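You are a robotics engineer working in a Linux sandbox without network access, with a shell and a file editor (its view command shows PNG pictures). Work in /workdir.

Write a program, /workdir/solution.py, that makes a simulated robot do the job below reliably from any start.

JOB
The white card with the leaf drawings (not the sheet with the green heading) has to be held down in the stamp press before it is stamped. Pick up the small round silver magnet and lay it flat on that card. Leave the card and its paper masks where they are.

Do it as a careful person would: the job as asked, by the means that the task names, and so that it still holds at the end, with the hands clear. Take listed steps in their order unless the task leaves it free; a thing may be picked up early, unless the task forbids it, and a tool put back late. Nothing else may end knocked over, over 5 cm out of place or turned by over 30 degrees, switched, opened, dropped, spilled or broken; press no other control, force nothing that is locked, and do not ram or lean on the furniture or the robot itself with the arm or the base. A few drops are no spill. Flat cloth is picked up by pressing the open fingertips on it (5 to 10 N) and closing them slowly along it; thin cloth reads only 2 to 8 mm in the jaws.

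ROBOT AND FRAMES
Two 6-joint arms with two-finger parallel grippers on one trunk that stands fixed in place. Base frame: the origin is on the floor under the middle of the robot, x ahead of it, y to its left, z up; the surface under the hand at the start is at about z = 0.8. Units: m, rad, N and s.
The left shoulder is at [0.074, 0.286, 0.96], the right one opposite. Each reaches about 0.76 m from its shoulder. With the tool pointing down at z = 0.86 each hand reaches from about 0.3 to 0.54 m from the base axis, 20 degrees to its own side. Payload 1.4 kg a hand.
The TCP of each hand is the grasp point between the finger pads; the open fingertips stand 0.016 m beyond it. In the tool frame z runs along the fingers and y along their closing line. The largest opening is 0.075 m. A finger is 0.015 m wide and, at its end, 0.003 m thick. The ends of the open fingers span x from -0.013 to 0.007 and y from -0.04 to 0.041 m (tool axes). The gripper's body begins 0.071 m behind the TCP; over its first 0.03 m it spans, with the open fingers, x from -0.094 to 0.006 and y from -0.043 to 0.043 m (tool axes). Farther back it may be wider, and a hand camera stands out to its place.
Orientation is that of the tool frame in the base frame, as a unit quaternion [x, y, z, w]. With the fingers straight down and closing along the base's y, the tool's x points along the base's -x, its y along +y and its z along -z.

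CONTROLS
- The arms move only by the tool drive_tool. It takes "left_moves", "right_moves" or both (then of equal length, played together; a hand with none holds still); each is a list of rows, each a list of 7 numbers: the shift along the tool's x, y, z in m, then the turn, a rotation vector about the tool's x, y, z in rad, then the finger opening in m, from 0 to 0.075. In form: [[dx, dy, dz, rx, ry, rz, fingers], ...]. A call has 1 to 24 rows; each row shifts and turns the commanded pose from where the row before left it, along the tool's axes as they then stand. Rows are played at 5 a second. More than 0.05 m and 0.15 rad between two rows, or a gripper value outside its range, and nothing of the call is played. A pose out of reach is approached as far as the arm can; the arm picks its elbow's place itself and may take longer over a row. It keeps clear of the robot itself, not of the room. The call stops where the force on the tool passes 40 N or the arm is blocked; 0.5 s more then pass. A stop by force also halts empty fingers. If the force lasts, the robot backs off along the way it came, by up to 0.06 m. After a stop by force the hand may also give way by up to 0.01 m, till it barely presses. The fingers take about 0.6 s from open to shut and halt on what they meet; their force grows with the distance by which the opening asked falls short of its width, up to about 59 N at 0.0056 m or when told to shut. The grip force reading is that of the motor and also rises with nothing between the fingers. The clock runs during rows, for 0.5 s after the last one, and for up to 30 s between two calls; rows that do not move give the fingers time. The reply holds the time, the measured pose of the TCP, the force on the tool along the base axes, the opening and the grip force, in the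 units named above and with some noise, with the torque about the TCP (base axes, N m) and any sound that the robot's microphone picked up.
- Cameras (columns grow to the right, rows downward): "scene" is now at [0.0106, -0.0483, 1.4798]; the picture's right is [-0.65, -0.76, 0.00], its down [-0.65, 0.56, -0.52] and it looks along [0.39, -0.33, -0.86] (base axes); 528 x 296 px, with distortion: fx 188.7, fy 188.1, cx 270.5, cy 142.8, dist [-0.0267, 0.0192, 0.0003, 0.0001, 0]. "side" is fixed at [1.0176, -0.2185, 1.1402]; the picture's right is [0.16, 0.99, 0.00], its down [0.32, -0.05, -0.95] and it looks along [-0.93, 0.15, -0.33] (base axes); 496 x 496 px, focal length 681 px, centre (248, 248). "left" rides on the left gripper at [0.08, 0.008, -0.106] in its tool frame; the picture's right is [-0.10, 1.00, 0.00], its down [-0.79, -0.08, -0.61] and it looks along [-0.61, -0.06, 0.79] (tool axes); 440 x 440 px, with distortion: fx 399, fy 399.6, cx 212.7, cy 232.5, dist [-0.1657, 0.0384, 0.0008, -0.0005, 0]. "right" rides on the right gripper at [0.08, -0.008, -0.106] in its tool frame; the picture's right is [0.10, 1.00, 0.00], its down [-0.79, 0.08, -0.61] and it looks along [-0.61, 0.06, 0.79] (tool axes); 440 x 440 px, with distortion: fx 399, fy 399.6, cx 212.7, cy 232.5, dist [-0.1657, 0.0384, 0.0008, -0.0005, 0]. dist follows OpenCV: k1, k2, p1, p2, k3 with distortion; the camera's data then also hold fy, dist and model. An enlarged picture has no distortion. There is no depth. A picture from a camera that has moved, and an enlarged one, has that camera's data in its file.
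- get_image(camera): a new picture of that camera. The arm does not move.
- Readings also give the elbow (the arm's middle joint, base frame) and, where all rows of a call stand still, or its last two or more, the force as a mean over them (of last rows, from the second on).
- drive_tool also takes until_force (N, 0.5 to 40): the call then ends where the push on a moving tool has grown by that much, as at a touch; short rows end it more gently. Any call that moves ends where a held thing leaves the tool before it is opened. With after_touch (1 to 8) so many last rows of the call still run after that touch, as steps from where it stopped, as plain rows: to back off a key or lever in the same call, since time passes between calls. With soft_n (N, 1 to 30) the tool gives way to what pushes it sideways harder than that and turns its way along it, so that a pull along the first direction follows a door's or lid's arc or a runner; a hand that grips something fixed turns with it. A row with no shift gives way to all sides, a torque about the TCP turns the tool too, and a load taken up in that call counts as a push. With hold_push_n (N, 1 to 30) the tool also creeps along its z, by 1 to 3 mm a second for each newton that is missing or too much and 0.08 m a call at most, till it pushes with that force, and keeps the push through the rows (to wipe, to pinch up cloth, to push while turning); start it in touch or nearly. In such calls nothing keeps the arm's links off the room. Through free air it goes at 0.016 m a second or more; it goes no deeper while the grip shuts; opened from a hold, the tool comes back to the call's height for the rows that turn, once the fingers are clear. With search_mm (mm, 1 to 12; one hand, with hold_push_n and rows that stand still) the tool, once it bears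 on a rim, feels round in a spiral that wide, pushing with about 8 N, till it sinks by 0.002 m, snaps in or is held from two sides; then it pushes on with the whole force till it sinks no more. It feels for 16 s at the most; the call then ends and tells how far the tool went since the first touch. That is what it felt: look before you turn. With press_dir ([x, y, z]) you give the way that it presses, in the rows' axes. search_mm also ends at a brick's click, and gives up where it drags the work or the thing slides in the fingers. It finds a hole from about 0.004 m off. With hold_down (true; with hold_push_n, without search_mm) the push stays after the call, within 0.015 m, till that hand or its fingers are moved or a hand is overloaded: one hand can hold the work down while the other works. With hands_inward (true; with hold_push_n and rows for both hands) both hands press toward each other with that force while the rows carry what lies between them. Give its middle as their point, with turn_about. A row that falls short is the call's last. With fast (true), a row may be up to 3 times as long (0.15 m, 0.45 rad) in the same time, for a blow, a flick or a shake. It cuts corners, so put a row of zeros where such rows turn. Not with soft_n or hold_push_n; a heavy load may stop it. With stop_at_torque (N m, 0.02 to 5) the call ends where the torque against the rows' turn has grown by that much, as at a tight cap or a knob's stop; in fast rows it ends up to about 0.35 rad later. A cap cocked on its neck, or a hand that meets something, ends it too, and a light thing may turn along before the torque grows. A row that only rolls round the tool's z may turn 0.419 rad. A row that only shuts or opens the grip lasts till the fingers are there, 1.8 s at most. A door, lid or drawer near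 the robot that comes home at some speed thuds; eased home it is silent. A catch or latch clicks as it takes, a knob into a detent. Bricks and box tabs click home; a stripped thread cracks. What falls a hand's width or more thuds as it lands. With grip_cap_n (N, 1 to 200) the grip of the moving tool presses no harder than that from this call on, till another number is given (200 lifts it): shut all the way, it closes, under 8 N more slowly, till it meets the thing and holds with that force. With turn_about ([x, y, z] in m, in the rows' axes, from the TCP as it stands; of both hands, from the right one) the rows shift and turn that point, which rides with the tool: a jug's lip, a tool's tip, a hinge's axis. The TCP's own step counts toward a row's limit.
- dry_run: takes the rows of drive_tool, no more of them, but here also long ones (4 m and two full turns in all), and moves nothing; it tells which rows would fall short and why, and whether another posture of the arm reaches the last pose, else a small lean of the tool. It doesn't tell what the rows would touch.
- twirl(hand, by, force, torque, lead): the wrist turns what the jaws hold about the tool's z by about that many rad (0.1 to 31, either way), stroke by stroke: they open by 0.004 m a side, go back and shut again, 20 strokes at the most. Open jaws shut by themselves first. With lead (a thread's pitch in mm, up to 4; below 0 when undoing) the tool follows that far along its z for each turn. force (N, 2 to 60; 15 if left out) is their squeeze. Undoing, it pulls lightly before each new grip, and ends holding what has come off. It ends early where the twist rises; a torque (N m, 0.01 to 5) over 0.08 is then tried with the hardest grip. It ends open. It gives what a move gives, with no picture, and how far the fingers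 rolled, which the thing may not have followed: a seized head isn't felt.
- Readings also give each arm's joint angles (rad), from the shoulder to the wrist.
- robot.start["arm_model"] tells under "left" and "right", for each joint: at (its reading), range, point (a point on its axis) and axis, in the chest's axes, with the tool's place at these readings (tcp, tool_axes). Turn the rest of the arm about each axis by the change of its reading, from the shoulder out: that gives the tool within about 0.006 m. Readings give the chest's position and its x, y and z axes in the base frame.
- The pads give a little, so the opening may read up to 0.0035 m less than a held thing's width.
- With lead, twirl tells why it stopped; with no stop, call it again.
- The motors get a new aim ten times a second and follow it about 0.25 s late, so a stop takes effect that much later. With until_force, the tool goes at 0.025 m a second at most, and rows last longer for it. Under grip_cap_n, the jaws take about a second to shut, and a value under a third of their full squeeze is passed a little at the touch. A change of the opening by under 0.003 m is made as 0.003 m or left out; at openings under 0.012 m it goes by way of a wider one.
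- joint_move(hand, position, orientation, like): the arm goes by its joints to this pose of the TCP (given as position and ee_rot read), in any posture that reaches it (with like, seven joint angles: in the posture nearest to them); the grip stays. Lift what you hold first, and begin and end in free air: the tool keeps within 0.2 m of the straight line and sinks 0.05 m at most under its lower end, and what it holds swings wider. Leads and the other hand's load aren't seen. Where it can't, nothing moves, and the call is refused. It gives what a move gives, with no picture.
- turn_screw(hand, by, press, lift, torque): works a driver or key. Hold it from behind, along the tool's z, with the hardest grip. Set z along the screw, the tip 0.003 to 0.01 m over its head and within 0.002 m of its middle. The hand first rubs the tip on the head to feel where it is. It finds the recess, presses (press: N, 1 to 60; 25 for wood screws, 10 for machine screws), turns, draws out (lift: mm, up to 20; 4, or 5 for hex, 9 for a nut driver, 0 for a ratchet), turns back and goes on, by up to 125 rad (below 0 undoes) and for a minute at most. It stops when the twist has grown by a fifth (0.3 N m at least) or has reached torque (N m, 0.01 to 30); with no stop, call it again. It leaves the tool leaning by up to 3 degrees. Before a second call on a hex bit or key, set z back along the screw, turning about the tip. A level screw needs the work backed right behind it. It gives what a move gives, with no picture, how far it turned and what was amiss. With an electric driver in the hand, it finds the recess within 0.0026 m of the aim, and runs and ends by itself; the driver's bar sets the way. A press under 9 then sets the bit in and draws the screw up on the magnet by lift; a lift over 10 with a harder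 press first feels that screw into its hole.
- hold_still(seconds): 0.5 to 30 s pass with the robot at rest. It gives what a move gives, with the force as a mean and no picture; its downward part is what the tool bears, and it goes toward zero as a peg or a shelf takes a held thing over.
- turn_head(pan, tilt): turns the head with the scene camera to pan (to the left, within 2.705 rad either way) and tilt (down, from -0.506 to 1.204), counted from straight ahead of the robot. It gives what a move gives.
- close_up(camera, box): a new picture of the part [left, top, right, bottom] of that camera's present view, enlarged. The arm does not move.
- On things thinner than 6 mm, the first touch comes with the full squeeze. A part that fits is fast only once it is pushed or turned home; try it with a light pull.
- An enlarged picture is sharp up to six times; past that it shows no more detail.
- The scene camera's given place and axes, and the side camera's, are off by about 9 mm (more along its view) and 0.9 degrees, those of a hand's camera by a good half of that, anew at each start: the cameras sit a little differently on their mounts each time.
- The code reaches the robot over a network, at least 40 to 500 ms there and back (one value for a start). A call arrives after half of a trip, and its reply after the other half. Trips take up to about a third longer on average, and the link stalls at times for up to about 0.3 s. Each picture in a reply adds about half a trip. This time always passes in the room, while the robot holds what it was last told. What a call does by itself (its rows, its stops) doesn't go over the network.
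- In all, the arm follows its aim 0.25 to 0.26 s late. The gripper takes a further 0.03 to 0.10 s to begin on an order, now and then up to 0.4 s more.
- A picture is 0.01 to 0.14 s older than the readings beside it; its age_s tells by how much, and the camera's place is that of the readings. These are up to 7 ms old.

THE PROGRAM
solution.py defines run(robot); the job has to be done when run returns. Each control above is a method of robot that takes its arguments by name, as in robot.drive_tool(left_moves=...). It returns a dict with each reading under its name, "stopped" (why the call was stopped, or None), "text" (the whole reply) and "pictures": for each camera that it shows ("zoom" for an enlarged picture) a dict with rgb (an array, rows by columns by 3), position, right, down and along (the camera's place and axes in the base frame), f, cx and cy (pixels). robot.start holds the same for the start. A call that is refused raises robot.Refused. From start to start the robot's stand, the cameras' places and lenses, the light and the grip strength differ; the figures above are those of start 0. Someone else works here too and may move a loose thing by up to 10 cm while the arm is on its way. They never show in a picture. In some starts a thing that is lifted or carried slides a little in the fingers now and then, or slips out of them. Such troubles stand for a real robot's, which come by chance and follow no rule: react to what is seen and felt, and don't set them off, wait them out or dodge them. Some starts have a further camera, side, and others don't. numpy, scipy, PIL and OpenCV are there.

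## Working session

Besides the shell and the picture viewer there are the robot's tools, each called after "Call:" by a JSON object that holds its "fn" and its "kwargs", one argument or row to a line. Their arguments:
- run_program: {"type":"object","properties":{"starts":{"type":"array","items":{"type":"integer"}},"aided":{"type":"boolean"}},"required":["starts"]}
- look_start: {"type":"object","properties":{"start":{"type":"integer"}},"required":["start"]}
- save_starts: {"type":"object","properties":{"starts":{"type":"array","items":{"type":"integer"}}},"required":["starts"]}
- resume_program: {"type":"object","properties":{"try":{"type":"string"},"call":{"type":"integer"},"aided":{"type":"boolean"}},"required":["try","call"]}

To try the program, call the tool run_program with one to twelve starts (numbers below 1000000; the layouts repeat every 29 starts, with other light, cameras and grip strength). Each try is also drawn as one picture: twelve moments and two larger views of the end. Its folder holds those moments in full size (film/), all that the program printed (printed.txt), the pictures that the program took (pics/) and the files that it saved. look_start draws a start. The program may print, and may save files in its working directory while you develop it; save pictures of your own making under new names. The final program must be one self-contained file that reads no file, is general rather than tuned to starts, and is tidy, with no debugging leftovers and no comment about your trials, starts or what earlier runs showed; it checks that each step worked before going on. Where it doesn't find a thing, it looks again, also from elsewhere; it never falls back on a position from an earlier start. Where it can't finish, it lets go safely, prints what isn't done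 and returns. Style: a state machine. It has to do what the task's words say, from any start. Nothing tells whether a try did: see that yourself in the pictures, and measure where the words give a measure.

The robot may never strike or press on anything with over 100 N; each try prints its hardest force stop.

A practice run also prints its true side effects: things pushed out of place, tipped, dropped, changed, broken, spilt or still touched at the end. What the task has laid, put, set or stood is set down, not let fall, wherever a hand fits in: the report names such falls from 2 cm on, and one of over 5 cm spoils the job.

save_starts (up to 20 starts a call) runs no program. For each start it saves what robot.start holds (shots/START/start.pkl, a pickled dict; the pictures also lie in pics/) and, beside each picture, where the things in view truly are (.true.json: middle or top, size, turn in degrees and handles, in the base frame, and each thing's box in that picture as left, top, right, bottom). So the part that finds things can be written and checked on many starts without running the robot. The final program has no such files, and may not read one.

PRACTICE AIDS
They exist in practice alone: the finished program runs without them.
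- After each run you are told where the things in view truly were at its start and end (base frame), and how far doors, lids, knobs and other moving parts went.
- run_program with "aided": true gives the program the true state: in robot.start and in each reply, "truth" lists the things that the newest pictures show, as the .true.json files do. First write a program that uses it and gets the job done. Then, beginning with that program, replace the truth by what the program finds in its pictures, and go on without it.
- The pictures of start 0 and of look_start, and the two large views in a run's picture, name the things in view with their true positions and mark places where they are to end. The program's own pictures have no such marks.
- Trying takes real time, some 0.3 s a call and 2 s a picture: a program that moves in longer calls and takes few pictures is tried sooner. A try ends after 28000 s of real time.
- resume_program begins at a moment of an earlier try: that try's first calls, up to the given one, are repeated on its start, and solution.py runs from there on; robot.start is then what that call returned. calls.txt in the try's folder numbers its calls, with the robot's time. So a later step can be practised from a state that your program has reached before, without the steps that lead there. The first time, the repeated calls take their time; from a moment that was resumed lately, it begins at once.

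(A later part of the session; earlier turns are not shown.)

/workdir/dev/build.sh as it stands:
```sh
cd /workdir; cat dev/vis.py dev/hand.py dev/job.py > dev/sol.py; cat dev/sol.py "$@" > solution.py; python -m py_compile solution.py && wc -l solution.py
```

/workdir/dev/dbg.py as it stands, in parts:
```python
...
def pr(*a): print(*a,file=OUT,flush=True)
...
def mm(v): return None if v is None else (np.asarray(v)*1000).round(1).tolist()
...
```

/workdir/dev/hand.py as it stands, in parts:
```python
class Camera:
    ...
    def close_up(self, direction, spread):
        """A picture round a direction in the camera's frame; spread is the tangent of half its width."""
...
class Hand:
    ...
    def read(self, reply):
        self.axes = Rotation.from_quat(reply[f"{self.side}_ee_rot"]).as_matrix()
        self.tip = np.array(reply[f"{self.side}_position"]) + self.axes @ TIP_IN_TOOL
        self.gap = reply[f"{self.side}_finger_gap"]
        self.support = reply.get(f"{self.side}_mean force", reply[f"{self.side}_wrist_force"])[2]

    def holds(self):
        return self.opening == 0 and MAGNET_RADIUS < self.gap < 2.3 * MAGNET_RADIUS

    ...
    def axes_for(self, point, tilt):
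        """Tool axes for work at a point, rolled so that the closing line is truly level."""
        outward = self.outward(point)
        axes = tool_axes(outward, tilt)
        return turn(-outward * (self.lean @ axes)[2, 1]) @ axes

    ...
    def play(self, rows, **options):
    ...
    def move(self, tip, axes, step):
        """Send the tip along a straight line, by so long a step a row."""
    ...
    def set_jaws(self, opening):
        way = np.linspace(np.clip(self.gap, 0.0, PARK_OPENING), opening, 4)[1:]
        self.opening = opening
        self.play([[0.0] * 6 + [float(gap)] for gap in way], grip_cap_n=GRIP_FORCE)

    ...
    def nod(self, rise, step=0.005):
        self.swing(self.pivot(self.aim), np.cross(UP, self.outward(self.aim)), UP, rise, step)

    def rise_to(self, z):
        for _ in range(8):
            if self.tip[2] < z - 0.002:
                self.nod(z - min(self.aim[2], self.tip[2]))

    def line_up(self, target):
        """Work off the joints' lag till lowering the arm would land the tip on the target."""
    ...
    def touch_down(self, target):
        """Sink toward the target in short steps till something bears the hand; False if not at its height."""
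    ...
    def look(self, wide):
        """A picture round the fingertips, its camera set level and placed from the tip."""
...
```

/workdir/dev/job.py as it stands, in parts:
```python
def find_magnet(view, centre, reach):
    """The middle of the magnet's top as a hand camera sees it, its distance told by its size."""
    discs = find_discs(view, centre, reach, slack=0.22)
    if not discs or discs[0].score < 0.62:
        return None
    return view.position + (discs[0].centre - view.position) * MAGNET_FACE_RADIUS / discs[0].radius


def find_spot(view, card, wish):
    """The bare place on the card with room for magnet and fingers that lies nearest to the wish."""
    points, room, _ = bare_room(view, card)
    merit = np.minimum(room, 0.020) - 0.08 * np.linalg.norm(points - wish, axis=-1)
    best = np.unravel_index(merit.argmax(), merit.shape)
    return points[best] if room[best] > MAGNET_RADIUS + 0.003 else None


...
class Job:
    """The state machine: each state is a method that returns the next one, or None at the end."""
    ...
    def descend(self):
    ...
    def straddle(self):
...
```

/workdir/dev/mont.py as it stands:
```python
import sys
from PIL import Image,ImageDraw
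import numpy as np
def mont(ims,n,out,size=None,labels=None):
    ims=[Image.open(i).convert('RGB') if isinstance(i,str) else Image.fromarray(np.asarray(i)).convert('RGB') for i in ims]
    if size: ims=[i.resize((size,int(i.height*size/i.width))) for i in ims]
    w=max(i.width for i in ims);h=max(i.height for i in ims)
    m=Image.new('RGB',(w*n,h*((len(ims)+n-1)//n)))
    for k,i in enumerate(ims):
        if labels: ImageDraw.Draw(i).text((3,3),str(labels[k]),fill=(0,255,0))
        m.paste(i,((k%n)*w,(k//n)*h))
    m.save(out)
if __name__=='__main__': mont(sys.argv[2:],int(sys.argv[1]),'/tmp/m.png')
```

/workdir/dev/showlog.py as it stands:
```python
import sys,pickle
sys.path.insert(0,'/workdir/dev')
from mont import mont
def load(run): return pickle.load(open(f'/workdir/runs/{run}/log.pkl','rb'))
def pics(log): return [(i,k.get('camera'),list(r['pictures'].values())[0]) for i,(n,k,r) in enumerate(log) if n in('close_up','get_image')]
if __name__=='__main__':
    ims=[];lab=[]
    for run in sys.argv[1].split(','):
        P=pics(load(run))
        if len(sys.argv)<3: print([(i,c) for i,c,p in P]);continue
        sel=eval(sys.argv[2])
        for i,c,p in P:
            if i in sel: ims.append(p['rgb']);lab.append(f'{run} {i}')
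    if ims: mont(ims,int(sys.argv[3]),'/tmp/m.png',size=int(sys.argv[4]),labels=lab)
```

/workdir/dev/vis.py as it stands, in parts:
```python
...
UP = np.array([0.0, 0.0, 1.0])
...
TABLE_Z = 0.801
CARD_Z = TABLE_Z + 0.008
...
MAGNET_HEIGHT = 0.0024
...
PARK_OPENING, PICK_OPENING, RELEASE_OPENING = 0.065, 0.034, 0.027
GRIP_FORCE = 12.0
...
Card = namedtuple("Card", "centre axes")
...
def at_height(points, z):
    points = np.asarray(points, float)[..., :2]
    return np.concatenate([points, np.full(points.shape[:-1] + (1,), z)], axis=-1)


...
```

```bash
cd /workdir && cat > dev/grips.py <<'E'
import sys,glob,re
import numpy as np
for pat in sys.argv[1:]:
  for d in sorted(glob.glob(f'/workdir/runs/{pat}_*'),key=lambda s:int(s.split('start')[1])):
    L=open(d+'/out.txt').read().split('\n')
    for i,l in enumerate(L):
        if l.startswith('STATE grasp'):
            j=max(k for k in range(i) if 'find_discs' in L[k])
            c,r,s=eval(L[j].split('find_discs')[1])[0]
            tip=np.array(eval(re.search(r'tip (\[.*?\])',l).group(1)));sh=np.array([60,300 if 'left' in l else -300,0])
            fw=(tip-sh)*[1,1,0];fw/=np.linalg.norm(fw);lf=np.cross([0,0,1],fw)
            k=min(k for k in range(i,len(L)) if 'set_jaws' in L[k])
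            t2=np.array(eval(re.search(r'tip (\[.*?\])',L[k]).group(1)))
            nxt=[x.split()[1] for x in L[i+1:] if x.startswith('STATE')][:3]
            print(d.split('/')[-1],'off %.1f %.1f r %.1f s %.2f shift %.1f %.1f z %.1f'%((c-tip)@fw,(c-tip)@lf,r,s,(t2-tip)@fw,(t2-tip)[2],tip[2]),L[k].split()[2],nxt)
E
python dev/grips.py 007 008; sed -n '/STATE recover/,/STATE grasp/p' runs/008_start34/out.txt | grep -v swing | cut -c1-150
```

```text
007_start20 off -1.7 1.8 r 8.8 s 1.00 shift 0.2 -0.2 z 812.0 17.7 ['carry', 'set_down', 'release']
007_start21 off -1.4 1.8 r 8.8 s 0.99 shift 1.4 -0.3 z 809.5 17.8 ['carry', 'set_down', 'release']
007_start22 off -1.8 0.6 r 8.8 s 0.96 shift 0.8 0.1 z 807.2 17.5 ['carry', 'set_down', 'release']
007_start23 off -0.5 -0.1 r 8.8 s 0.90 shift 0.5 0.0 z 800.5 17.7 ['carry', 'set_down', 'release']
008_start24 off -0.8 -0.3 r 8.8 s 0.88 shift 1.9 -0.1 z 802.8 17.9 ['carry', 'set_down', 'release']
008_start25 off 0.4 -0.7 r 8.8 s 0.93 shift 1.4 -0.2 z 811.8 17.7 ['carry', 'set_down', 'release']
008_start26 off 1.1 0.5 r 8.9 s 0.84 shift 1.8 -0.1 z 803.2 17.5 ['carry', 'set_down', 'recover']
008_start26 off -0.7 -0.1 r 9.2 s 1.00 shift 2.8 0.1 z 810.4 17.8 ['carry', 'set_down', 'release']
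008_start27 off -0.2 -1.4 r 8.8 s 0.89 shift 1.3 -0.3 z 802.0 17.9 ['carry', 'set_down', 'release']
008_start28 off -1.2 0.1 r 8.8 s 0.96 shift 0.8 0.0 z 813.0 17.5 ['carry', 'set_down', 'recover']
008_start28 off 0.5 -0.1 r 8.8 s 0.95 shift 1.1 0.1 z 812.0 17.5 ['carry', 'set_down', 'release']
008_start29 off 0.8 0.6 r 8.9 s 0.87 shift 2.2 0.0 z 799.1 17.7 ['carry', 'set_down', 'release']
008_start30 off 0.8 0.7 r 8.8 s 0.98 shift 1.3 0.3 z 806.9 17.8 ['carry', 'set_down', 'recover']
008_start30 off -1.2 -0.5 r 8.9 s 0.91 shift 0.5 -0.1 z 806.3 17.6 ['carry', 'set_down', 'release']
008_start31 off 0.4 -0.7 r 8.8 s 0.90 shift 2.0 0.2 z 801.2 17.6 ['carry', 'set_down', 'release']
008_start32 off 0.1 -1.7 r 8.9 s 0.90 shift 1.6 -0.2 z 816.7 17.6 ['carry', 'set_down', 'release']
008_start33 off 0.1 2.1 r 8.8 s 0.97 shift 1.1 0.0 z 804.1 17.8 ['carry', 'set_down', 'release']
008_start34 off 1.8 -0.6 r 8.8 s 0.91 shift 1.8 0.1 z 807.8 17.7 ['carry', 'recover', 'clear_view']
008_start34 off 1.1 -0.7 r 8.9 s 0.62 shift 1.6 -0.1 z 804.3 17.4 ['carry', 'set_down', 'release']
008_start35 off 1.5 -0.6 r 9.0 s 0.82 shift 1.7 0.2 z 805.1 17.5 ['carry', 'set_down', 'recover']
008_start35 off -1.2 0.5 r 8.9 s 0.93 shift 1.3 0.1 z 810.7 17.6 ['carry', 'recover', 'clear_view']
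008_start35 off 0.8 -0.2 r 9.0 s 0.92 shift 2.0 0.0 z 810.1 17.8 ['recover', 'clear_view', 'seek_card']
STATE recover call 36 left tip [448.6, -12.3, 841.7] aimz 841.7 gap 0.0 tilt 27
STATE clear_view call 36 left tip [448.6, -12.3, 841.7] aimz 841.7 gap 0.0 tilt 27
STATE seek_card call 38 left tip [282.1, 417.6, 891.7] aimz 891.0 gap 65.0 tilt 27
   pic 39 scene ([0.47, 0.038, 0.801], 180)
    find_card [444.7, -56.4, 809.0]
   pic 40 scene ([0.47, 0.038, 0.801], 180)
    find_spot [428.7, -24.4, 809.0]
STATE seek_magnet call 41 left tip [282.1, 417.6, 891.7] aimz 891.0 gap 65.0 tilt 27
   pic 41 scene ([0.47, 0.038, 0.801], 180)
    find_discs [([483.0, 47.7, 803.4], 8.9, 0.71), ([724.7, -160.0, 803.4], 7.6, 0.51)]
   pic 42 scene ([0.47, 0.038, 0.801], 180)
    find_discs [([482.5, 47.6, 803.4], 8.9, 0.79), ([361.2, -112.2, 803.4], 9.7, 0.38)]
   pic 43 scene ([0.47, 0.038, 0.801], 180)
    find_discs [([643.8, 108.8, 803.4], 7.6, 0.48), ([656.6, 108.9, 803.4], 7.6, 0.34)]
   pic 44 scene ([0.47, 0.038, 0.801], 180)
    find_discs [([340.0, 130.7, 803.4], 9.3, 0.12)]
   pic 45 scene ([0.47, 0.038, 0.801], 180)
    find_discs [([725.8, -249.6, 803.4], 7.7, 0.52), ([634.4, -161.0, 803.4], 7.7, 0.52)]
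   pic 46 scene ([0.47, 0.038, 0.801], 180)
    find_discs [([431.2, -178.8, 803.4], 7.6, 0.38), ([430.9, -312.2, 803.4], 9.9, 0.33)]
STATE choose_hand call 47 left tip [282.1, 417.6, 891.7] aimz 891.0 gap 65.0 tilt 27
STATE approach call 47 left tip [282.1, 417.6, 891.7] aimz 891.0 gap 65.0 tilt 25
   pic 48 left ([0.47, 0.038, 0.801], 180)
    find_lean [-0.28  1.37  0.  ]
    look tip [465.5, 58.5, 861.0]
    find_discs [([477.1, 28.0, 803.4], 9.1, 0.81), ([537.5, -3.4, 803.4], 7.3, 0.59)]
    find_magnet [474.6, 30.2, 806.6]
STATE descend call 49 left tip [465.5, 58.5, 861.0] aimz 857.8 gap 35.1 tilt 25
   pic 50 left ([0.449, 0.112, 0.801], 180)
    look tip [473.4, 32.5, 817.6]
    find_discs [([494.2, 26.9, 806.6], 7.9, 0.28), ([492.8, 10.8, 806.6], 8.6, 0.25)]
    find_magnet None
STATE approach call 51 left tip [473.4, 32.5, 817.6] aimz 814.6 gap 35.1 tilt 25
   pic 52 left ([0.449, 0.112, 0.801], 180)
    find_lean [-0.27  1.81  0.  ]
    look tip [461.4, 39.9, 855.5]
    find_discs [([533.3, 11.8, 806.6], 7.1, 0.62), ([533.3, -1.8, 806.6], 7.1, 0.57)]
    find_magnet None
STATE clear_view call 53 left tip [461.4, 39.9, 855.5] aimz 857.8 gap 35.1 tilt 25
STATE seek_card call 55 left tip [283.2, 420.2, 893.2] aimz 891.0 gap 65.0 tilt 25
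   pic 56 scene ([0.449, 0.112, 0.801], 180)
    find_card [444.7, -56.4, 809.0]
   pic 57 scene ([0.449, 0.112, 0.801], 180)
    find_spot [428.7, -24.4, 809.0]
STATE seek_magnet call 58 left tip [283.2, 420.2, 893.2] aimz 891.0 gap 65.0 tilt 25
   pic 58 scene ([0.449, 0.112, 0.801], 180)
    find_discs [([459.6, 122.9, 803.4], 9.0, 0.82), ([399.7, -47.7, 803.4], 8.2, 0.27)]
   pic 59 scene ([0.449, 0.112, 0.801], 180)
    find_discs [([724.7, -160.1, 803.4], 7.6, 0.53)]
   pic 60 scene ([0.449, 0.112, 0.801], 180)
    find_discs []
   pic 61 scene ([0.449, 0.112, 0.801], 180)
    find_discs [([643.8, 108.8, 803.4], 7.6, 0.48), ([656.7, 108.9, 803.4], 7.6, 0.37)]
   pic 62 scene ([0.449, 0.112, 0.801], 180)
    find_discs [([389.4, -178.6, 803.4], 8.2, 0.37), ([431.3, -312.2, 803.4], 9.8, 0.33)]
   pic 63 scene ([0.449, 0.112, 0.801], 180)
    find_discs [([725.8, -249.6, 803.4], 7.7, 0.53), ([648.0, -160.8, 803.4], 7.8, 0.47)]
STATE choose_hand call 64 left tip [283.2, 420.2, 893.2] aimz 891.0 gap 65.0 tilt 25
STATE approach call 64 left tip [283.2, 420.2, 893.2] aimz 891.0 gap 65.0 tilt 25
   pic 65 left ([0.449, 0.112, 0.801], 180)
    find_lean [-0.62  1.08  0.  ]
    look tip [441.2, 130.7, 859.6]
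    find_discs [([455.9, 105.2, 803.4], 8.9, 0.76), ([538.9, 102.5, 803.4], 7.0, 0.53)]
    find_magnet [454.8, 105.9, 804.7]
STATE descend call 66 left tip [441.2, 130.7, 859.6] aimz 857.8 gap 35.1 tilt 25
   pic 67 left ([0.449, 0.112, 0.801], 180)
    look tip [453.0, 107.2, 814.8]
    find_discs [([454.3, 104.5, 804.7], 8.8, 0.88), ([466.4, 88.9, 804.7], 10.6, 0.16)]
    find_magnet [454.4, 104.5, 804.6]
STATE straddle call 68 left tip [453.0, 107.2, 814.8] aimz 812.7 gap 35.1 tilt 25
   pic 77 left ([0.449, 0.112, 0.801], 180)
    look tip [455.4, 105.6, 804.5]
    find_discs [([450.3, 107.0, 806.9], 9.0, 0.65), ([431.6, 107.2, 806.9], 8.0, 0.19)]
    find_magnet [448.3, 108.2, 808.5]
STATE straddle call 78 left tip [455.4, 105.6, 804.5] aimz 792.9 gap 35.1 tilt 25
   pic 93 left ([0.449, 0.112, 0.801], 180)
    look tip [449.9, 108.4, 804.3]
    find_discs [([450.6, 107.3, 806.7], 8.9, 0.62), ([432.5, 105.3, 806.7], 7.4, 0.12)]
    find_magnet [450.3, 107.4, 806.9]
STATE grasp call 94 left tip [449.9, 108.4, 804.3] aimz 792.3 gap 35.1 tilt 25
```

```bash
cd /workdir && python dev/showlog.py 008_start34 "[42,48,52,67,77,93]" 3 440
```

```text
(no output)
```

View /tmp/m.png

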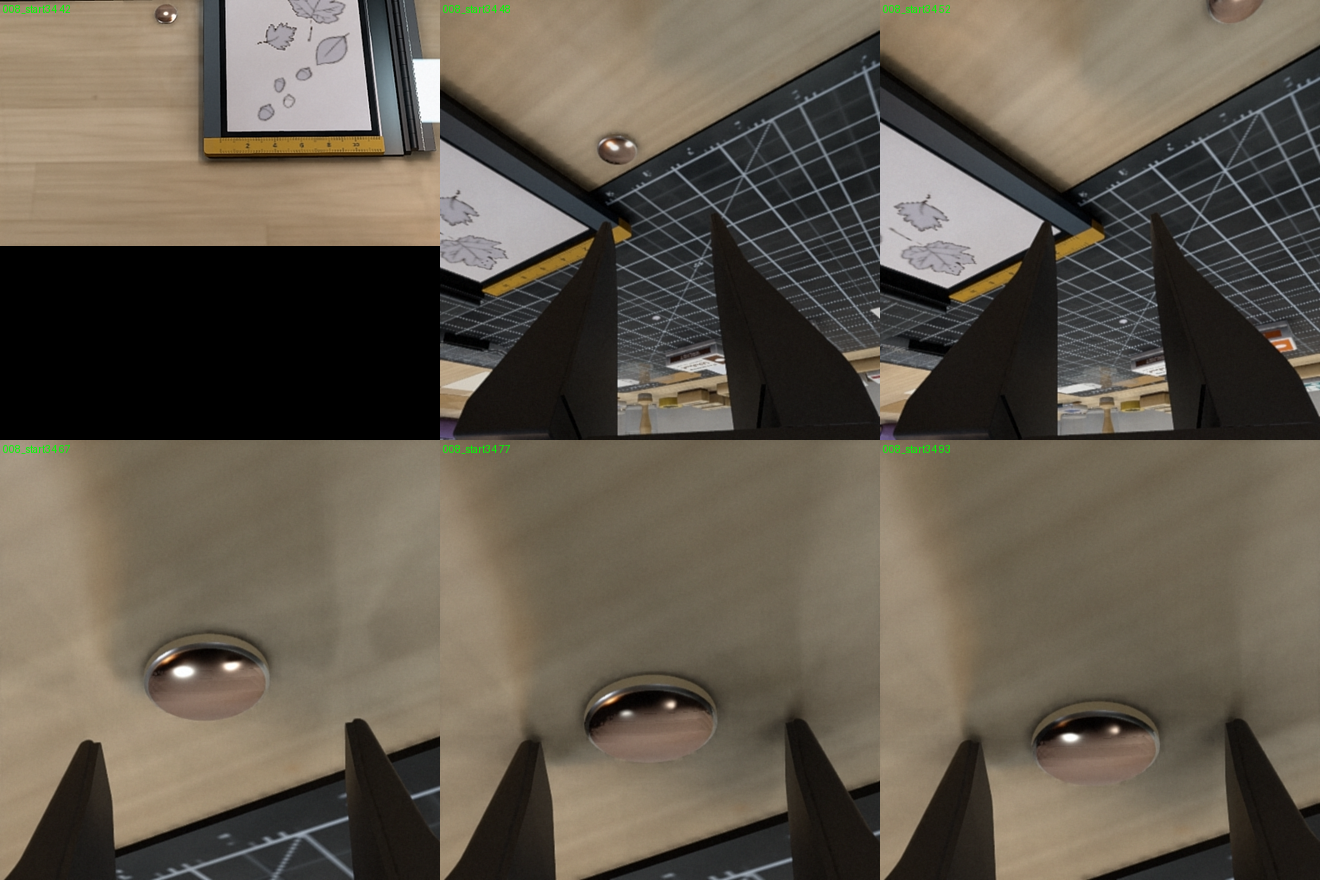

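```bash
cd /workdir && cat > dev/exp5.py <<'E'
def _run(robot):
    job=Job(robot);state=job.clear_view
    while state!=job.set_down: state=state()
    hand=job.hand
    z=job.ground+CARD_Z-TABLE_Z
    card=Card(at_height(job.card.centre,z),job.card.axes)
    spot=find_spot(hand.look(wide=True),card,at_height(job.spot,z))
    def T(n):
        t=[t for t in robot.log[-1][2]['truth'] if t['name']==n]
        return (mm(t[0]['centre']),t[0]['tilt']) if t else None
    def side():
        m=np.array(T('round magnet')[0])/1000;m[2]=.812
        c=robot.start['pictures']['side'];d=m-c['position'];u=c['cx']+c['f']*(d@c['right'])/(d@c['along']);v=min(450,c['cy']+c['f']*(d@c['down'])/(d@c['along']))
        if not hasattr(side,'box'): side.box=[int(u-45),int(v-35),int(u+45),int(v+55)]
        robot.close_up(camera='side',box=side.box)
    def rep(w): pr('RES',w,len(robot.log)-1,mm(hand.tip),'f',hand.support,'gap',mm(hand.gap),T('round magnet'),T('leaf card'),T('stamp press'))
    hand.move(spot+0.012*UP,hand.axes_for(spot,job.tilt),0.005)
    try:
      for rep_i in range(3):
        hand.line_up(spot)
        for i in range(40):
            hand.nod(-.0015 if hand.tip[2]<z+.007 else -.003,.001)
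            if hand.tip[2]<z+.007:
                rep('nod');side()
                hand.play([[0.]*6+[0.]]*8);rep('  wait')
            if hand.tip[2]-hand.aim[2]>.012: break
        hand.rise_to(z+.01);rep('up')
    except Halted: rep('halted');side()
E
bash dev/build.sh dev/dbg.py dev/exp5.py
```

```text
706 solution.py
```

Call:
{"fn": "run_program", "kwargs": {
  "starts": [20,26,28],
  "aided": true
}}

```text
start 20: the program ran to its end; ended at 139 s after 100 calls; force stops 0; side effects: magnet is still touched; picture: runs/009_start20/film.png
truly, at the start (base frame, m): round magnet middle [0.55, 0.05, 0.803], turned -90.0 degrees; leaf card middle [0.43, -0.065, 0.809], turned -90.0 degrees; clear press lid middle [0.43, -0.232, 0.811], turned to 180.6 degrees (shut 0.0, open 180.0); round acorn mask middle [0.409, -0.071, 0.808], turned -90.0 degrees; big acorn mask middle [0.376, -0.041, 0.808], turned -90.0 degrees; beech leaf mask middle [0.429, -0.094, 0.809], turned -90.0 degrees; slim acorn mask middle [0.399, -0.052, 0.808], turned -90.0 degrees; stamp press middle [0.43, -0.072, 0.808], turned -90.0 degrees; birch leaf mask middle [0.443, -0.055, 0.809], turned -90.0 degrees; maple leaf mask middle [0.474, -0.086, 0.809], turned -90.0 degrees; bent tweezers middle [0.577, -0.267, 0.81], turned 7.0 degrees; tweezers leg middle [0.573, -0.261, 0.807], turned to -0.0 degrees (shut 0.0, open 4.0); rust card base middle [0.565, 0.325, 0.8], turned -93.0 degrees; scrap dish middle [0.525, -0.415, 0.815], turned -90.0 degrees; bone folder middle [0.576, 0.412, 0.803], turned -2.0 degrees
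truly, at the end (base frame, m): round magnet middle [0.385, -0.022, 0.809], turned -108.0 degrees; leaf card middle [0.429, -0.065, 0.808], turned -91.0 degrees; big acorn mask middle [0.375, -0.04, 0.808], turned -91.0 degrees; slim acorn mask middle [0.398, -0.052, 0.808], turned -91.0 degrees; round acorn mask middle [0.408, -0.071, 0.808], turned -91.0 degrees; stamp press middle [0.43, -0.074, 0.808], turned -90.0 degrees; birch leaf mask middle [0.442, -0.056, 0.809], turned -91.0 degrees; beech leaf mask middle [0.428, -0.094, 0.809], turned -91.0 degrees; maple leaf mask middle [0.473, -0.087, 0.809], turned -91.0 degrees; clear press lid middle [0.431, -0.233, 0.811], turned to 180.6 degrees (shut 0.0, open 180.0); scrap dish middle [0.525, -0.415, 0.815], turned -90.0 degrees; tweezers leg middle [0.573, -0.261, 0.807], turned to -0.0 degrees (shut 0.0, open 4.0); bent tweezers middle [0.577, -0.267, 0.81], turned 7.0 degrees; black craft mat middle [0.714, -0.063, 0.801], turned -90.0 degrees; woodgrain stamp middle [0.62, -0.318, 0.804], turned -87.0 degrees; rust card base middle [0.565, 0.325, 0.8], turned -93.0 degrees
truly, parts that move: clear press lid turns from 0 (shut) to 180 (open) degrees: 180.6 at the start, 180.6 to 180.6 on the way, 180.6 at the end; tweezers leg turns from 0 (shut) to 4 (open) degrees: -0 at the start, -0 to -0 on the way, -0 at the end

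start 26: the program ran to its end; ended at 113 s after 84 calls; force stops 0; side effects: none; picture: runs/009_start26/film.png
truly, at the start (base frame, m): round magnet middle [0.55, 0.05, 0.803], turned -90.0 degrees; leaf card middle [0.43, -0.065, 0.809], turned -90.0 degrees; big acorn mask middle [0.376, -0.041, 0.808], turned -90.0 degrees; round acorn mask middle [0.409, -0.071, 0.808], turned -90.0 degrees; slim acorn mask middle [0.399, -0.052, 0.808], turned -90.0 degrees; beech leaf mask middle [0.429, -0.094, 0.809], turned -90.0 degrees; stamp press middle [0.43, -0.072, 0.808], turned -90.0 degrees; clear press lid middle [0.43, -0.232, 0.811], turned to 180.6 degrees (shut 0.0, open 180.0); birch leaf mask middle [0.443, -0.055, 0.809], turned -90.0 degrees; maple leaf mask middle [0.474, -0.086, 0.809], turned -90.0 degrees; rust card base middle [0.565, 0.325, 0.8], turned -93.0 degrees; scrap dish middle [0.525, -0.415, 0.815], turned -90.0 degrees; bone folder middle [0.576, 0.412, 0.803], turned -2.0 degrees
truly, at the end (base frame, m): round magnet middle [0.415, -0.032, 0.81], turned -106.0 degrees; leaf card middle [0.431, -0.064, 0.809], turned -91.0 degrees; slim acorn mask middle [0.4, -0.051, 0.808], turned -91.0 degrees; birch leaf mask middle [0.444, -0.055, 0.809], turned -91.0 degrees; big acorn mask middle [0.377, -0.039, 0.808], turned -91.0 degrees; round acorn mask middle [0.409, -0.07, 0.808], turned -91.0 degrees; stamp press middle [0.432, -0.071, 0.808], turned -91.0 degrees; beech leaf mask middle [0.43, -0.093, 0.809], turned -91.0 degrees; maple leaf mask middle [0.475, -0.085, 0.809], turned -91.0 degrees; clear press lid middle [0.43, -0.23, 0.811], turned to 180.6 degrees (shut 0.0, open 180.0); scrap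 dish middle [0.525, -0.415, 0.815], turned -90.0 degrees; tweezers leg middle [0.573, -0.261, 0.807], turned to -0.0 degrees (shut 0.0, open 4.0); bent tweezers middle [0.577, -0.268, 0.81], turned 7.0 degrees; black craft mat middle [0.714, -0.063, 0.801], turned -90.0 degrees; woodgrain stamp middle [0.62, -0.318, 0.804], turned -87.0 degrees; orange ink pad lid middle [0.788, -0.005, 0.815], turned -99.0 degrees
truly, parts that move: clear press lid turns from 0 (shut) to 180 (open) degrees: 180.6 at the start, 180.6 to 180.6 on the way, 180.6 at the end; tweezers leg turns from 0 (shut) to 4 (open) degrees: -0 at the start, -0 to -0 on the way, -0 at the end

start 28: the program ran to its end; ended at 179 s after 116 calls; force stops 0; side effects: none; picture: runs/009_start28/film.png
truly, at the start (base frame, m): round magnet middle [0.55, 0.05, 0.803], turned -90.0 degrees; leaf card middle [0.43, -0.065, 0.809], turned -90.0 degrees; big acorn mask middle [0.376, -0.041, 0.808], turned -90.0 degrees; slim acorn mask middle [0.399, -0.052, 0.808], turned -90.0 degrees; round acorn mask middle [0.409, -0.071, 0.808], turned -90.0 degrees; beech leaf mask middle [0.429, -0.094, 0.809], turned -90.0 degrees; stamp press middle [0.43, -0.072, 0.808], turned -90.0 degrees; birch leaf mask middle [0.443, -0.055, 0.809], turned -90.0 degrees; clear press lid middle [0.43, -0.232, 0.811], turned to 180.6 degrees (shut 0.0, open 180.0); maple leaf mask middle [0.474, -0.086, 0.809], turned -90.0 degrees; rust card base middle [0.565, 0.325, 0.8], turned -93.0 degrees; bone folder middle [0.576, 0.412, 0.803], turned -2.0 degrees
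truly, at the end (base frame, m): round magnet middle [0.416, -0.028, 0.81], turned -107.0 degrees; leaf card middle [0.426, -0.064, 0.808], turned -90.0 degrees; birch leaf mask middle [0.438, -0.055, 0.809], turned -90.0 degrees; slim acorn mask middle [0.395, -0.051, 0.808], turned -90.0 degrees; stamp press middle [0.426, -0.072, 0.808], turned -89.0 degrees; round acorn mask middle [0.404, -0.07, 0.808], turned -90.0 degrees; big acorn mask middle [0.371, -0.04, 0.808], turned -90.0 degrees; beech leaf mask middle [0.425, -0.093, 0.809], turned -90.0 degrees; maple leaf mask middle [0.469, -0.085, 0.809], turned -90.0 degrees; clear press lid middle [0.429, -0.231, 0.811], turned to 180.6 degrees (shut 0.0, open 180.0); scrap dish middle [0.525, -0.415, 0.815], turned -90.0 degrees; tweezers leg middle [0.573, -0.261, 0.807], turned to -0.0 degrees (shut 0.0, open 4.0); bent tweezers middle [0.577, -0.268, 0.81], turned 7.0 degrees; black craft mat middle [0.714, -0.063, 0.801], turned -90.0 degrees; woodgrain stamp middle [0.62, -0.318, 0.804], turned -87.0 degrees; orange ink pad lid middle [0.788, -0.005, 0.815], turned -99.0 degrees
truly, parts that move: clear press lid turns from 0 (shut) to 180 (open) degrees: 180.6 at the start, 180 to 180.6 on the way, 180.6 at the end; tweezers leg turns from 0 (shut) to 4 (open) degrees: -0 at the start, -0 to -0 on the way, -0 at the end
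```

```bash
cd /workdir && for s in 20 26 28; do echo $s; grep RES runs/009_start$s/out.txt | sed 's/\.0\b//g' | cut -c4-; done
```

```text
20
 nod 47 [389.5, -41, 824.5] f 0.38 gap 17.7 ([391, -26, 816], 1) ([430, -65, 809], 1) ([430, -72, 808], 1)
   wait 49 [389.5, -41.1, 824.4] f 0.49 gap 17.7 ([391, -27, 816], 1) ([430, -65, 809], 1) ([430, -72, 808], 1)
 nod 50 [389.4, -41.1, 824.2] f 1.63 gap 17.7 ([391, -27, 815], 1) ([430, -65, 809], 1) ([430, -72, 808], 1)
   wait 52 [389.3, -41.1, 823.9] f 0.84 gap 17.7 ([391, -27, 815], 1) ([430, -65, 809], 1) ([430, -72, 808], 1)
 nod 53 [388.4, -40.6, 821.9] f 1.64 gap 17.7 ([391, -26, 813], 1) ([430, -65, 809], 1) ([430, -72, 808], 1)
   wait 55 [388.4, -40.6, 821.8] f 1.06 gap 17.7 ([391, -26, 813], 1) ([430, -65, 809], 1) ([430, -72, 808], 1)
 nod 56 [388.3, -39.7, 819.4] f 0.53 gap 17.7 ([389, -24, 809], 1) ([429, -64, 809], 1) ([429, -73, 808], 1)
   wait 58 [388.3, -39.8, 819.4] f 0.55 gap 17.7 ([389, -24, 809], 1) ([429, -64, 809], 1) ([429, -73, 808], 1)
 nod 59 [388.5, -39.6, 819.2] f 1.43 gap 17.7 ([389, -24, 809], 1) ([429, -64, 809], 1) ([429, -73, 808], 1)
   wait 61 [388.5, -39.7, 819.2] f 1.42 gap 17.7 ([389, -24, 809], 1) ([429, -64, 809], 1) ([429, -73, 808], 1)
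 nod 62 [388.6, -39.5, 818.2] f 1.12 gap 17.7 ([389, -24, 809], 1) ([429, -64, 809], 1) ([429, -73, 808], 1)
   wait 64 [388.6, -39.6, 818.2] f 1.46 gap 17.7 ([389, -24, 809], 1) ([429, -64, 808], 1) ([429, -73, 808], 1)
 nod 65 [388.6, -39.6, 818.2] f 2.18 gap 17.7 ([389, -24, 809], 1) ([429, -64, 808], 1) ([429, -73, 808], 1)
   wait 67 [388.6, -39.6, 818.2] f 2.18 gap 17.7 ([389, -24, 809], 1) ([429, -64, 808], 1) ([429, -73, 808], 1)
 nod 68 [388.5, -39.8, 817.9] f 2.36 gap 17.7 ([389, -24, 809], 1) ([429, -64, 808], 1) ([429, -73, 808], 1)
   wait 70 [388.5, -39.8, 817.9] f 2.41 gap 17.7 ([389, -24, 809], 1) ([429, -64, 809], 1) ([429, -73, 808], 1)
 nod 71 [388.7, -39.6, 817.9] f 3.14 gap 17.7 ([389, -24, 809], 1) ([429, -64, 808], 1) ([429, -73, 808], 1)
   wait 73 [388.7, -39.6, 817.9] f 3.02 gap 17.7 ([389, -24, 809], 1) ([429, -64, 808], 1) ([429, -74, 808], 1)
 nod 74 [388.8, -39.7, 817.7] f 3.42 gap 17.7 ([389, -24, 809], 1) ([429, -64, 808], 1) ([429, -74, 808], 1)
   wait 76 [388.7, -39.8, 817.8] f 3.56 gap 17.7 ([389, -24, 809], 1) ([429, -64, 808], 1) ([429, -74, 808], 1)
 nod 77 [388.4, -40, 817.5] f 3.86 gap 17.7 ([389, -24, 809], 1) ([429, -64, 808], 1) ([429, -74, 808], 1)
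   wait 79 [388.7, -40.4, 817.5] f 4.08 gap 17.7 ([389, -24, 809], 1) ([429, -64, 808], 1) ([429, -73, 808], 1)
 up 81 [393, -44.1, 831.7] f -1.33 gap 17.7 ([393, -28, 821], 3) ([429, -64, 809], 1) ([429, -73, 808], 1)
 nod 87 [391, -42.4, 825.5] f 0.64 gap 17.7 ([391, -27, 816], 2) ([429, -64, 809], 1) ([429, -73, 808], 1)
   wait 89 [391, -42.4, 825.5] f 0.75 gap 17.7 ([391, -27, 816], 2) ([429, -64, 809], 1) ([429, -73, 808], 1)
 nod 90 [390.6, -42.9, 824.9] f 1.01 gap 17.7 ([391, -27, 816], 2) ([429, -64, 809], 1) ([429, -73, 808], 1)
   wait 92 [390.5, -42.9, 824.7] f 1.15 gap 17.7 ([391, -27, 815], 2) ([429, -64, 809], 1) ([429, -73, 808], 1)
 nod 93 [390.6, -42.7, 823.6] f 1.6 gap 17.7 ([391, -27, 815], 2) ([429, -64, 809], 1) ([429, -73, 808], 1)
   wait 95 [390.6, -42.6, 823.4] f 1.55 gap 17.7 ([391, -27, 814], 2) ([429, -64, 809], 1) ([429, -73, 808], 1)
 nod 96 [390.2, -42.6, 822.7] f 1.29 gap 17.7 ([390, -27, 814], 2) ([429, -64, 809], 1) ([429, -73, 808], 1)
   wait 98 [390.2, -42.6, 822.6] f 1.29 gap 17.7 ([390, -27, 814], 2) ([429, -64, 809], 1) ([429, -73, 808], 1)
 halted 99 [390.1, -42.9, 819.1] f 0.83 gap 14.4 ([385, -22, 809], 1) ([429, -65, 808], 1) ([430, -74, 808], 1)
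26
 nod 43 [416.1, -30.1, 817.8] f 0.32 gap 17.8 ([416, -30, 818], 1) ([430, -65, 809], 1) ([430, -72, 808], 1)
   wait 45 [416.2, -30.1, 817.8] f 0.5 gap 17.8 ([416, -30, 818], 1) ([430, -65, 809], 1) ([430, -72, 808], 1)
 nod 46 [415.8, -29.8, 817.1] f 0.81 gap 17.8 ([416, -30, 817], 1) ([430, -65, 809], 1) ([430, -72, 808], 1)
   wait 48 [415.8, -29.9, 817] f 0.85 gap 17.8 ([416, -30, 817], 1) ([430, -65, 809], 1) ([430, -72, 808], 1)
 nod 49 [416.4, -30.3, 816.4] f 1.11 gap 17.8 ([416, -31, 816], 1) ([430, -65, 809], 1) ([430, -72, 808], 1)
   wait 51 [416.4, -30.3, 816.3] f 0.83 gap 17.8 ([416, -31, 816], 1) ([430, -65, 809], 1) ([430, -72, 808], 1)
 nod 52 [415.7, -29.8, 813.6] f 1 gap 17.8 ([416, -30, 813], 1) ([430, -65, 809], 1) ([430, -72, 808], 1)
   wait 54 [415.7, -29.8, 813.6] f 0.63 gap 17.8 ([416, -30, 813], 1) ([430, -65, 809], 1) ([430, -72, 808], 1)
 nod 55 [415.4, -29.2, 811.1] f 1.26 gap 17.5 ([415, -30, 810], 1) ([430, -65, 809], 1) ([430, -72, 808], 1)
   wait 57 [415.4, -29.3, 811.1] f 0.38 gap 17.5 ([415, -30, 810], 1) ([430, -65, 809], 1) ([430, -72, 808], 1)
 nod 58 [415.4, -29.3, 811] f 0.94 gap 17.5 ([415, -30, 810], 1) ([430, -65, 809], 1) ([430, -72, 808], 1)
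   wait 60 [415.4, -29.3, 811] f 0.55 gap 17.5 ([415, -30, 810], 1) ([430, -65, 809], 1) ([430, -72, 808], 1)
 nod 61 [415.3, -29.5, 810.9] f 1.96 gap 17.5 ([415, -30, 810], 1) ([430, -65, 809], 1) ([430, -72, 808], 1)
   wait 63 [415.3, -29.5, 810.8] f 1.69 gap 17.8 ([415, -30, 810], 1) ([430, -65, 809], 1) ([430, -72, 808], 1)
 nod 64 [415, -29.5, 810.4] f 1.42 gap 17.8 ([415, -30, 810], 1) ([430, -65, 809], 1) ([430, -72, 808], 1)
   wait 66 [415, -29.5, 810.4] f 1.43 gap 17.8 ([415, -30, 810], 1) ([430, -65, 808], 1) ([430, -73, 808], 1)
 nod 67 [415.1, -29.6, 810.2] f 2.63 gap 17.8 ([415, -30, 810], 1) ([430, -65, 808], 1) ([430, -73, 808], 1)
   wait 69 [415.1, -29.6, 810.2] f 2.29 gap 17.8 ([415, -30, 810], 1) ([430, -65, 808], 1) ([430, -73, 808], 1)
 nod 70 [415.2, -29.5, 810.2] f 3.46 gap 17.8 ([415, -30, 810], 1) ([430, -65, 808], 1) ([430, -73, 808], 1)
   wait 72 [415.2, -29.6, 810.1] f 3.38 gap 17.8 ([415, -30, 810], 1) ([430, -65, 808], 1) ([430, -73, 808], 1)
 nod 73 [415.1, -29.6, 810.1] f 3.34 gap 17.8 ([415, -30, 810], 1) ([430, -65, 808], 1) ([430, -73, 808], 1)
   wait 75 [415.2, -29.7, 810.1] f 3.28 gap 17.8 ([415, -30, 810], 1) ([430, -65, 808], 1) ([430, -73, 808], 1)
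 nod 76 [414.8, -30, 810] f 4.26 gap 17.8 ([415, -30, 810], 1) ([430, -65, 808], 1) ([430, -73, 808], 1)
   wait 78 [414.9, -30.1, 810.1] f 3.99 gap 17.8 ([415, -30, 810], 1) ([430, -65, 808], 1) ([430, -73, 808], 1)
 nod 79 [415.1, -29.9, 810] f 5.16 gap 17.8 ([415, -30, 810], 1) ([430, -65, 808], 1) ([430, -73, 808], 1)
   wait 81 [415.7, -31.8, 810.4] f 4.4 gap 17.8 ([415, -32, 810], 1) ([432, -63, 809], 1) ([432, -71, 808], 1)
 halted 83 [417.8, -33.2, 822.4] f -0.3 gap 0 ([415, -32, 810], 1) ([431, -64, 809], 1) ([432, -71, 808], 1)
28
 nod 41 [418.2, -46.8, 827.8] f 0.72 gap 17.5 ([420, -30, 817], 3) ([430, -65, 809], 1) ([430, -72, 808], 1)
   wait 43 [418.2, -46.8, 827.7] f 0.93 gap 17.5 ([420, -30, 817], 3) ([430, -65, 809], 1) ([430, -72, 808], 1)
 nod 44 [417.7, -46.5, 824.8] f 0.67 gap 17.5 ([420, -30, 814], 2) ([430, -65, 809], 1) ([430, -72, 808], 1)
   wait 46 [417.8, -46.6, 824.8] f 0.36 gap 17.5 ([420, -30, 814], 2) ([430, -65, 809], 1) ([430, -72, 808], 1)
 nod 47 [417.7, -46.5, 824.3] f 1.39 gap 17.5 ([420, -30, 813], 2) ([430, -65, 809], 1) ([430, -72, 808], 1)
   wait 49 [417.8, -46.5, 824.2] f 1.08 gap 17.5 ([420, -30, 813], 2) ([430, -65, 809], 1) ([430, -72, 808], 1)
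 nod 50 [418.4, -47.1, 824.3] f 1.71 gap 17.5 ([420, -31, 813], 2) ([430, -65, 809], 1) ([430, -72, 808], 1)
   wait 52 [418.4, -47, 824.1] f 1.31 gap 17.5 ([420, -31, 813], 2) ([430, -65, 809], 1) ([430, -72, 808], 1)
 nod 53 [416.7, -45.9, 820.9] f 0.68 gap 17.5 ([418, -29, 810], 1) ([431, -65, 809], 1) ([431, -73, 808], 1)
   wait 55 [416.8, -46, 820.9] f 0.35 gap 17.5 ([418, -29, 810], 1) ([431, -65, 809], 1) ([431, -73, 808], 1)
 nod 56 [417.2, -46, 820.9] f 1.54 gap 17.5 ([418, -29, 810], 1) ([431, -65, 808], 1) ([431, -73, 808], 1)
   wait 58 [417.2, -46, 820.9] f 1.47 gap 17.5 ([419, -29, 810], 1) ([431, -65, 808], 1) ([431, -73, 808], 1)
 nod 59 [417.1, -46.2, 820.6] f 1.97 gap 17.5 ([419, -29, 810], 1) ([431, -65, 808], 1) ([431, -73, 808], 1)
   wait 61 [417.2, -46.3, 820.7] f 1.71 gap 17.5 ([419, -29, 810], 1) ([431, -65, 808], 1) ([431, -73, 808], 1)
 nod 62 [417.1, -46.4, 820.7] f 2.35 gap 17.5 ([419, -29, 810], 1) ([431, -65, 808], 1) ([431, -73, 808], 1)
   wait 64 [417.3, -46.2, 820.6] f 2.21 gap 17.5 ([419, -29, 810], 1) ([431, -65, 808], 1) ([431, -73, 808], 1)
 nod 65 [417.5, -46, 820.5] f 2.79 gap 17.5 ([419, -30, 810], 1) ([431, -65, 808], 1) ([431, -73, 808], 1)
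   wait 67 [417.6, -46.1, 820.5] f 2.55 gap 17.5 ([419, -30, 810], 1) ([431, -65, 808], 1) ([431, -73, 808], 1)
 nod 68 [417.2, -46.5, 820.3] f 3.45 gap 17.5 ([419, -30, 810], 1) ([431, -65, 808], 1) ([431, -73, 808], 1)
   wait 70 [417.3, -46.6, 820.4] f 2.93 gap 17.5 ([419, -30, 810], 1) ([431, -65, 808], 1) ([431, -73, 808], 1)
 nod 71 [418, -46.1, 820.1] f 3.55 gap 17.5 ([419, -30, 810], 1) ([431, -65, 808], 1) ([431, -73, 808], 1)
   wait 73 [418.1, -46.2, 820.2] f 2.86 gap 17.5 ([419, -30, 810], 1) ([431, -65, 808], 1) ([431, -73, 808], 1)
 up 75 [421.2, -49.1, 832.7] f -0.88 gap 17.5 ([422, -33, 820], 2) ([431, -65, 809], 1) ([431, -73, 808], 1)
 nod 83 [416.1, -45.9, 824.2] f 0.9 gap 17.5 ([418, -29, 813], 1) ([431, -65, 809], 1) ([431, -73, 808], 1)
   wait 85 [416.1, -46, 824.2] f 0.45 gap 17.5 ([418, -29, 813], 1) ([431, -65, 809], 1) ([431, -73, 808], 1)
 nod 86 [415.7, -45.6, 822.7] f 0.88 gap 17.5 ([417, -29, 812], 1) ([431, -65, 809], 1) ([431, -73, 808], 1)
   wait 88 [415.7, -45.7, 822.6] f 0.49 gap 17.5 ([417, -29, 811], 1) ([431, -65, 809], 1) ([431, -73, 808], 1)
 nod 89 [416.5, -46.7, 820.9] f -0.01 gap 17.8 ([416, -28, 810], 1) ([426, -64, 808], 1) ([427, -71, 808], 1)
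   wait 91 [416.5, -46.7, 821] f 0.18 gap 17.8 ([416, -28, 810], 1) ([426, -64, 808], 1) ([427, -72, 808], 1)
 nod 92 [416.3, -47, 821] f 1.56 gap 17.8 ([416, -28, 810], 1) ([426, -64, 808], 1) ([427, -72, 808], 1)
   wait 94 [416.3, -47, 821] f 1.58 gap 17.8 ([416, -28, 810], 1) ([426, -64, 808], 1) ([427, -72, 808], 1)
 nod 95 [416.5, -46.8, 820.9] f 1.53 gap 17.8 ([416, -28, 810], 1) ([426, -64, 808], 1) ([427, -72, 808], 1)
   wait 97 [416.6, -46.8, 820.9] f 2.02 gap 17.8 ([416, -28, 810], 1) ([426, -64, 808], 1) ([427, -72, 808], 1)
 nod 98 [416.4, -46.8, 820.8] f 1.84 gap 17.8 ([416, -28, 810], 1) ([426, -64, 808], 1) ([427, -72, 808], 1)
   wait 100 [416.5, -46.8, 820.8] f 2.24 gap 17.8 ([416, -28, 810], 1) ([426, -64, 808], 1) ([427, -72, 808], 1)
 nod 101 [416.4, -47, 820.7] f 3.44 gap 17.8 ([416, -28, 810], 1) ([426, -64, 808], 1) ([427, -72, 808], 1)
   wait 103 [416.4, -47, 820.7] f 3.38 gap 17.8 ([416, -28, 810], 1) ([426, -64, 808], 1) ([427, -72, 808], 1)
 nod 104 [416.6, -46.8, 820.4] f 3.46 gap 17.8 ([416, -28, 810], 1) ([426, -64, 808], 1) ([427, -72, 808], 1)
   wait 106 [416.6, -46.8, 820.4] f 3.65 gap 17.8 ([416, -28, 810], 1) ([426, -64, 808], 1) ([427, -72, 808], 1)
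 nod 107 [416.7, -46.6, 820.4] f 3.97 gap 17.8 ([416, -28, 810], 1) ([426, -64, 808], 1) ([427, -72, 808], 1)
   wait 109 [416.7, -46.6, 820.4] f 3.81 gap 17.8 ([416, -28, 810], 1) ([426, -64, 808], 1) ([427, -72, 808], 1)
 nod 110 [416.2, -47, 820.2] f 4.09 gap 17.8 ([416, -28, 810], 1) ([426, -64, 808], 1) ([427, -72, 808], 1)
   wait 112 [416.2, -47.1, 820.2] f 3.65 gap 17.8 ([416, -28, 810], 1) ([426, -64, 808], 1) ([427, -72, 808], 1)
 halted 115 [419.6, -48.9, 840.5] f -2.14 gap 0 ([416, -28, 810], 1) ([426, -64, 808], 1) ([426, -72, 808], 1)
```

```bash
cd /workdir && cat > dev/exp6.py <<'E'
def _run(robot):
    global GRIP_FORCE
    job=Job(robot);state=job.clear_view
    while state!=job.set_down:
        try: state=state()
        except Halted: state=job.recover
    hand=job.hand
    z=job.ground+CARD_Z-TABLE_Z
    card=Card(at_height(job.card.centre,z),job.card.axes)
    spot=find_spot(hand.look(wide=True),card,at_height(job.spot,z))
    def T(n):
        for e in robot.log[::-1]:
            t=[t for t in e[2]['truth'] if t['name']==n]
            if t: return np.array(t[0]['centre'])*1000
    c0=T('leaf card')
    conds=[(12,'step'),(4,'step'),(25,'step'),(12,'flow'),(4,'flow'),(4,'slow')]
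    for i in range(30):
        force,mode=conds[i%len(conds)]
        tgt=spot+at_height(T('leaf card')-c0,0)/1000
        lost=False
        try:
            hand.play([],grip_cap_n=force)
            hand.line_up(tgt)
        except Halted: pr('RES early',force)
        if hand.holds():
            a=T('leaf card');rel=T('round magnet')-hand.tip*1000
            try:
                if mode=='step': hand.touch_down(tgt)
                else: hand.nod(tgt[2]-.012-hand.aim[2],.0015 if mode=='flow' else .0004)
            except Halted: lost=True
            b=T('leaf card');zz=hand.tip[2];f=hand.support
            try: hand.set_jaws(RELEASE_OPENING)
            except Halted: lost=True
            rel2=T('round magnet')-hand.tip*1000
            pr('RES',force,mode,int(lost),'%.1f %.1f %.1f'%(np.linalg.norm((b-a)[:2]),np.linalg.norm((T('leaf card')-b)[:2]),np.linalg.norm((rel2-rel)[:2])),'%.1f'%(zz*1000),f)
            spot[2]=zz
        job.magnet=at_height(hand.tip,spot[2]+MAGNET_HEIGHT)
        for k in range(12):
            try:
                hand.rise_to(spot[2]+.01);hand.set_jaws(.03)
                m=find_magnet(hand.look(wide=False),job.magnet,.03)
                if m is None:
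                    hand.rise_to(spot[2]+.03);m=find_magnet(hand.look(wide=True),job.magnet,.08)
                    if m is None: pr('RES gone');return
                    job.magnet=m;job.descend()
                else: job.magnet=m
                if job.straddle()!=job.grasp: continue
                hand.set_jaws(0.)
                if hand.holds(): hand.rise_to(spot[2]+.014)
                if hand.holds(): break
            except Halted: pr('RES lift-lost')
        else: return
    robot.log=robot.log[:50]
E
bash dev/build.sh dev/dbg.py dev/exp6.py
```

```text
731 solution.py
```

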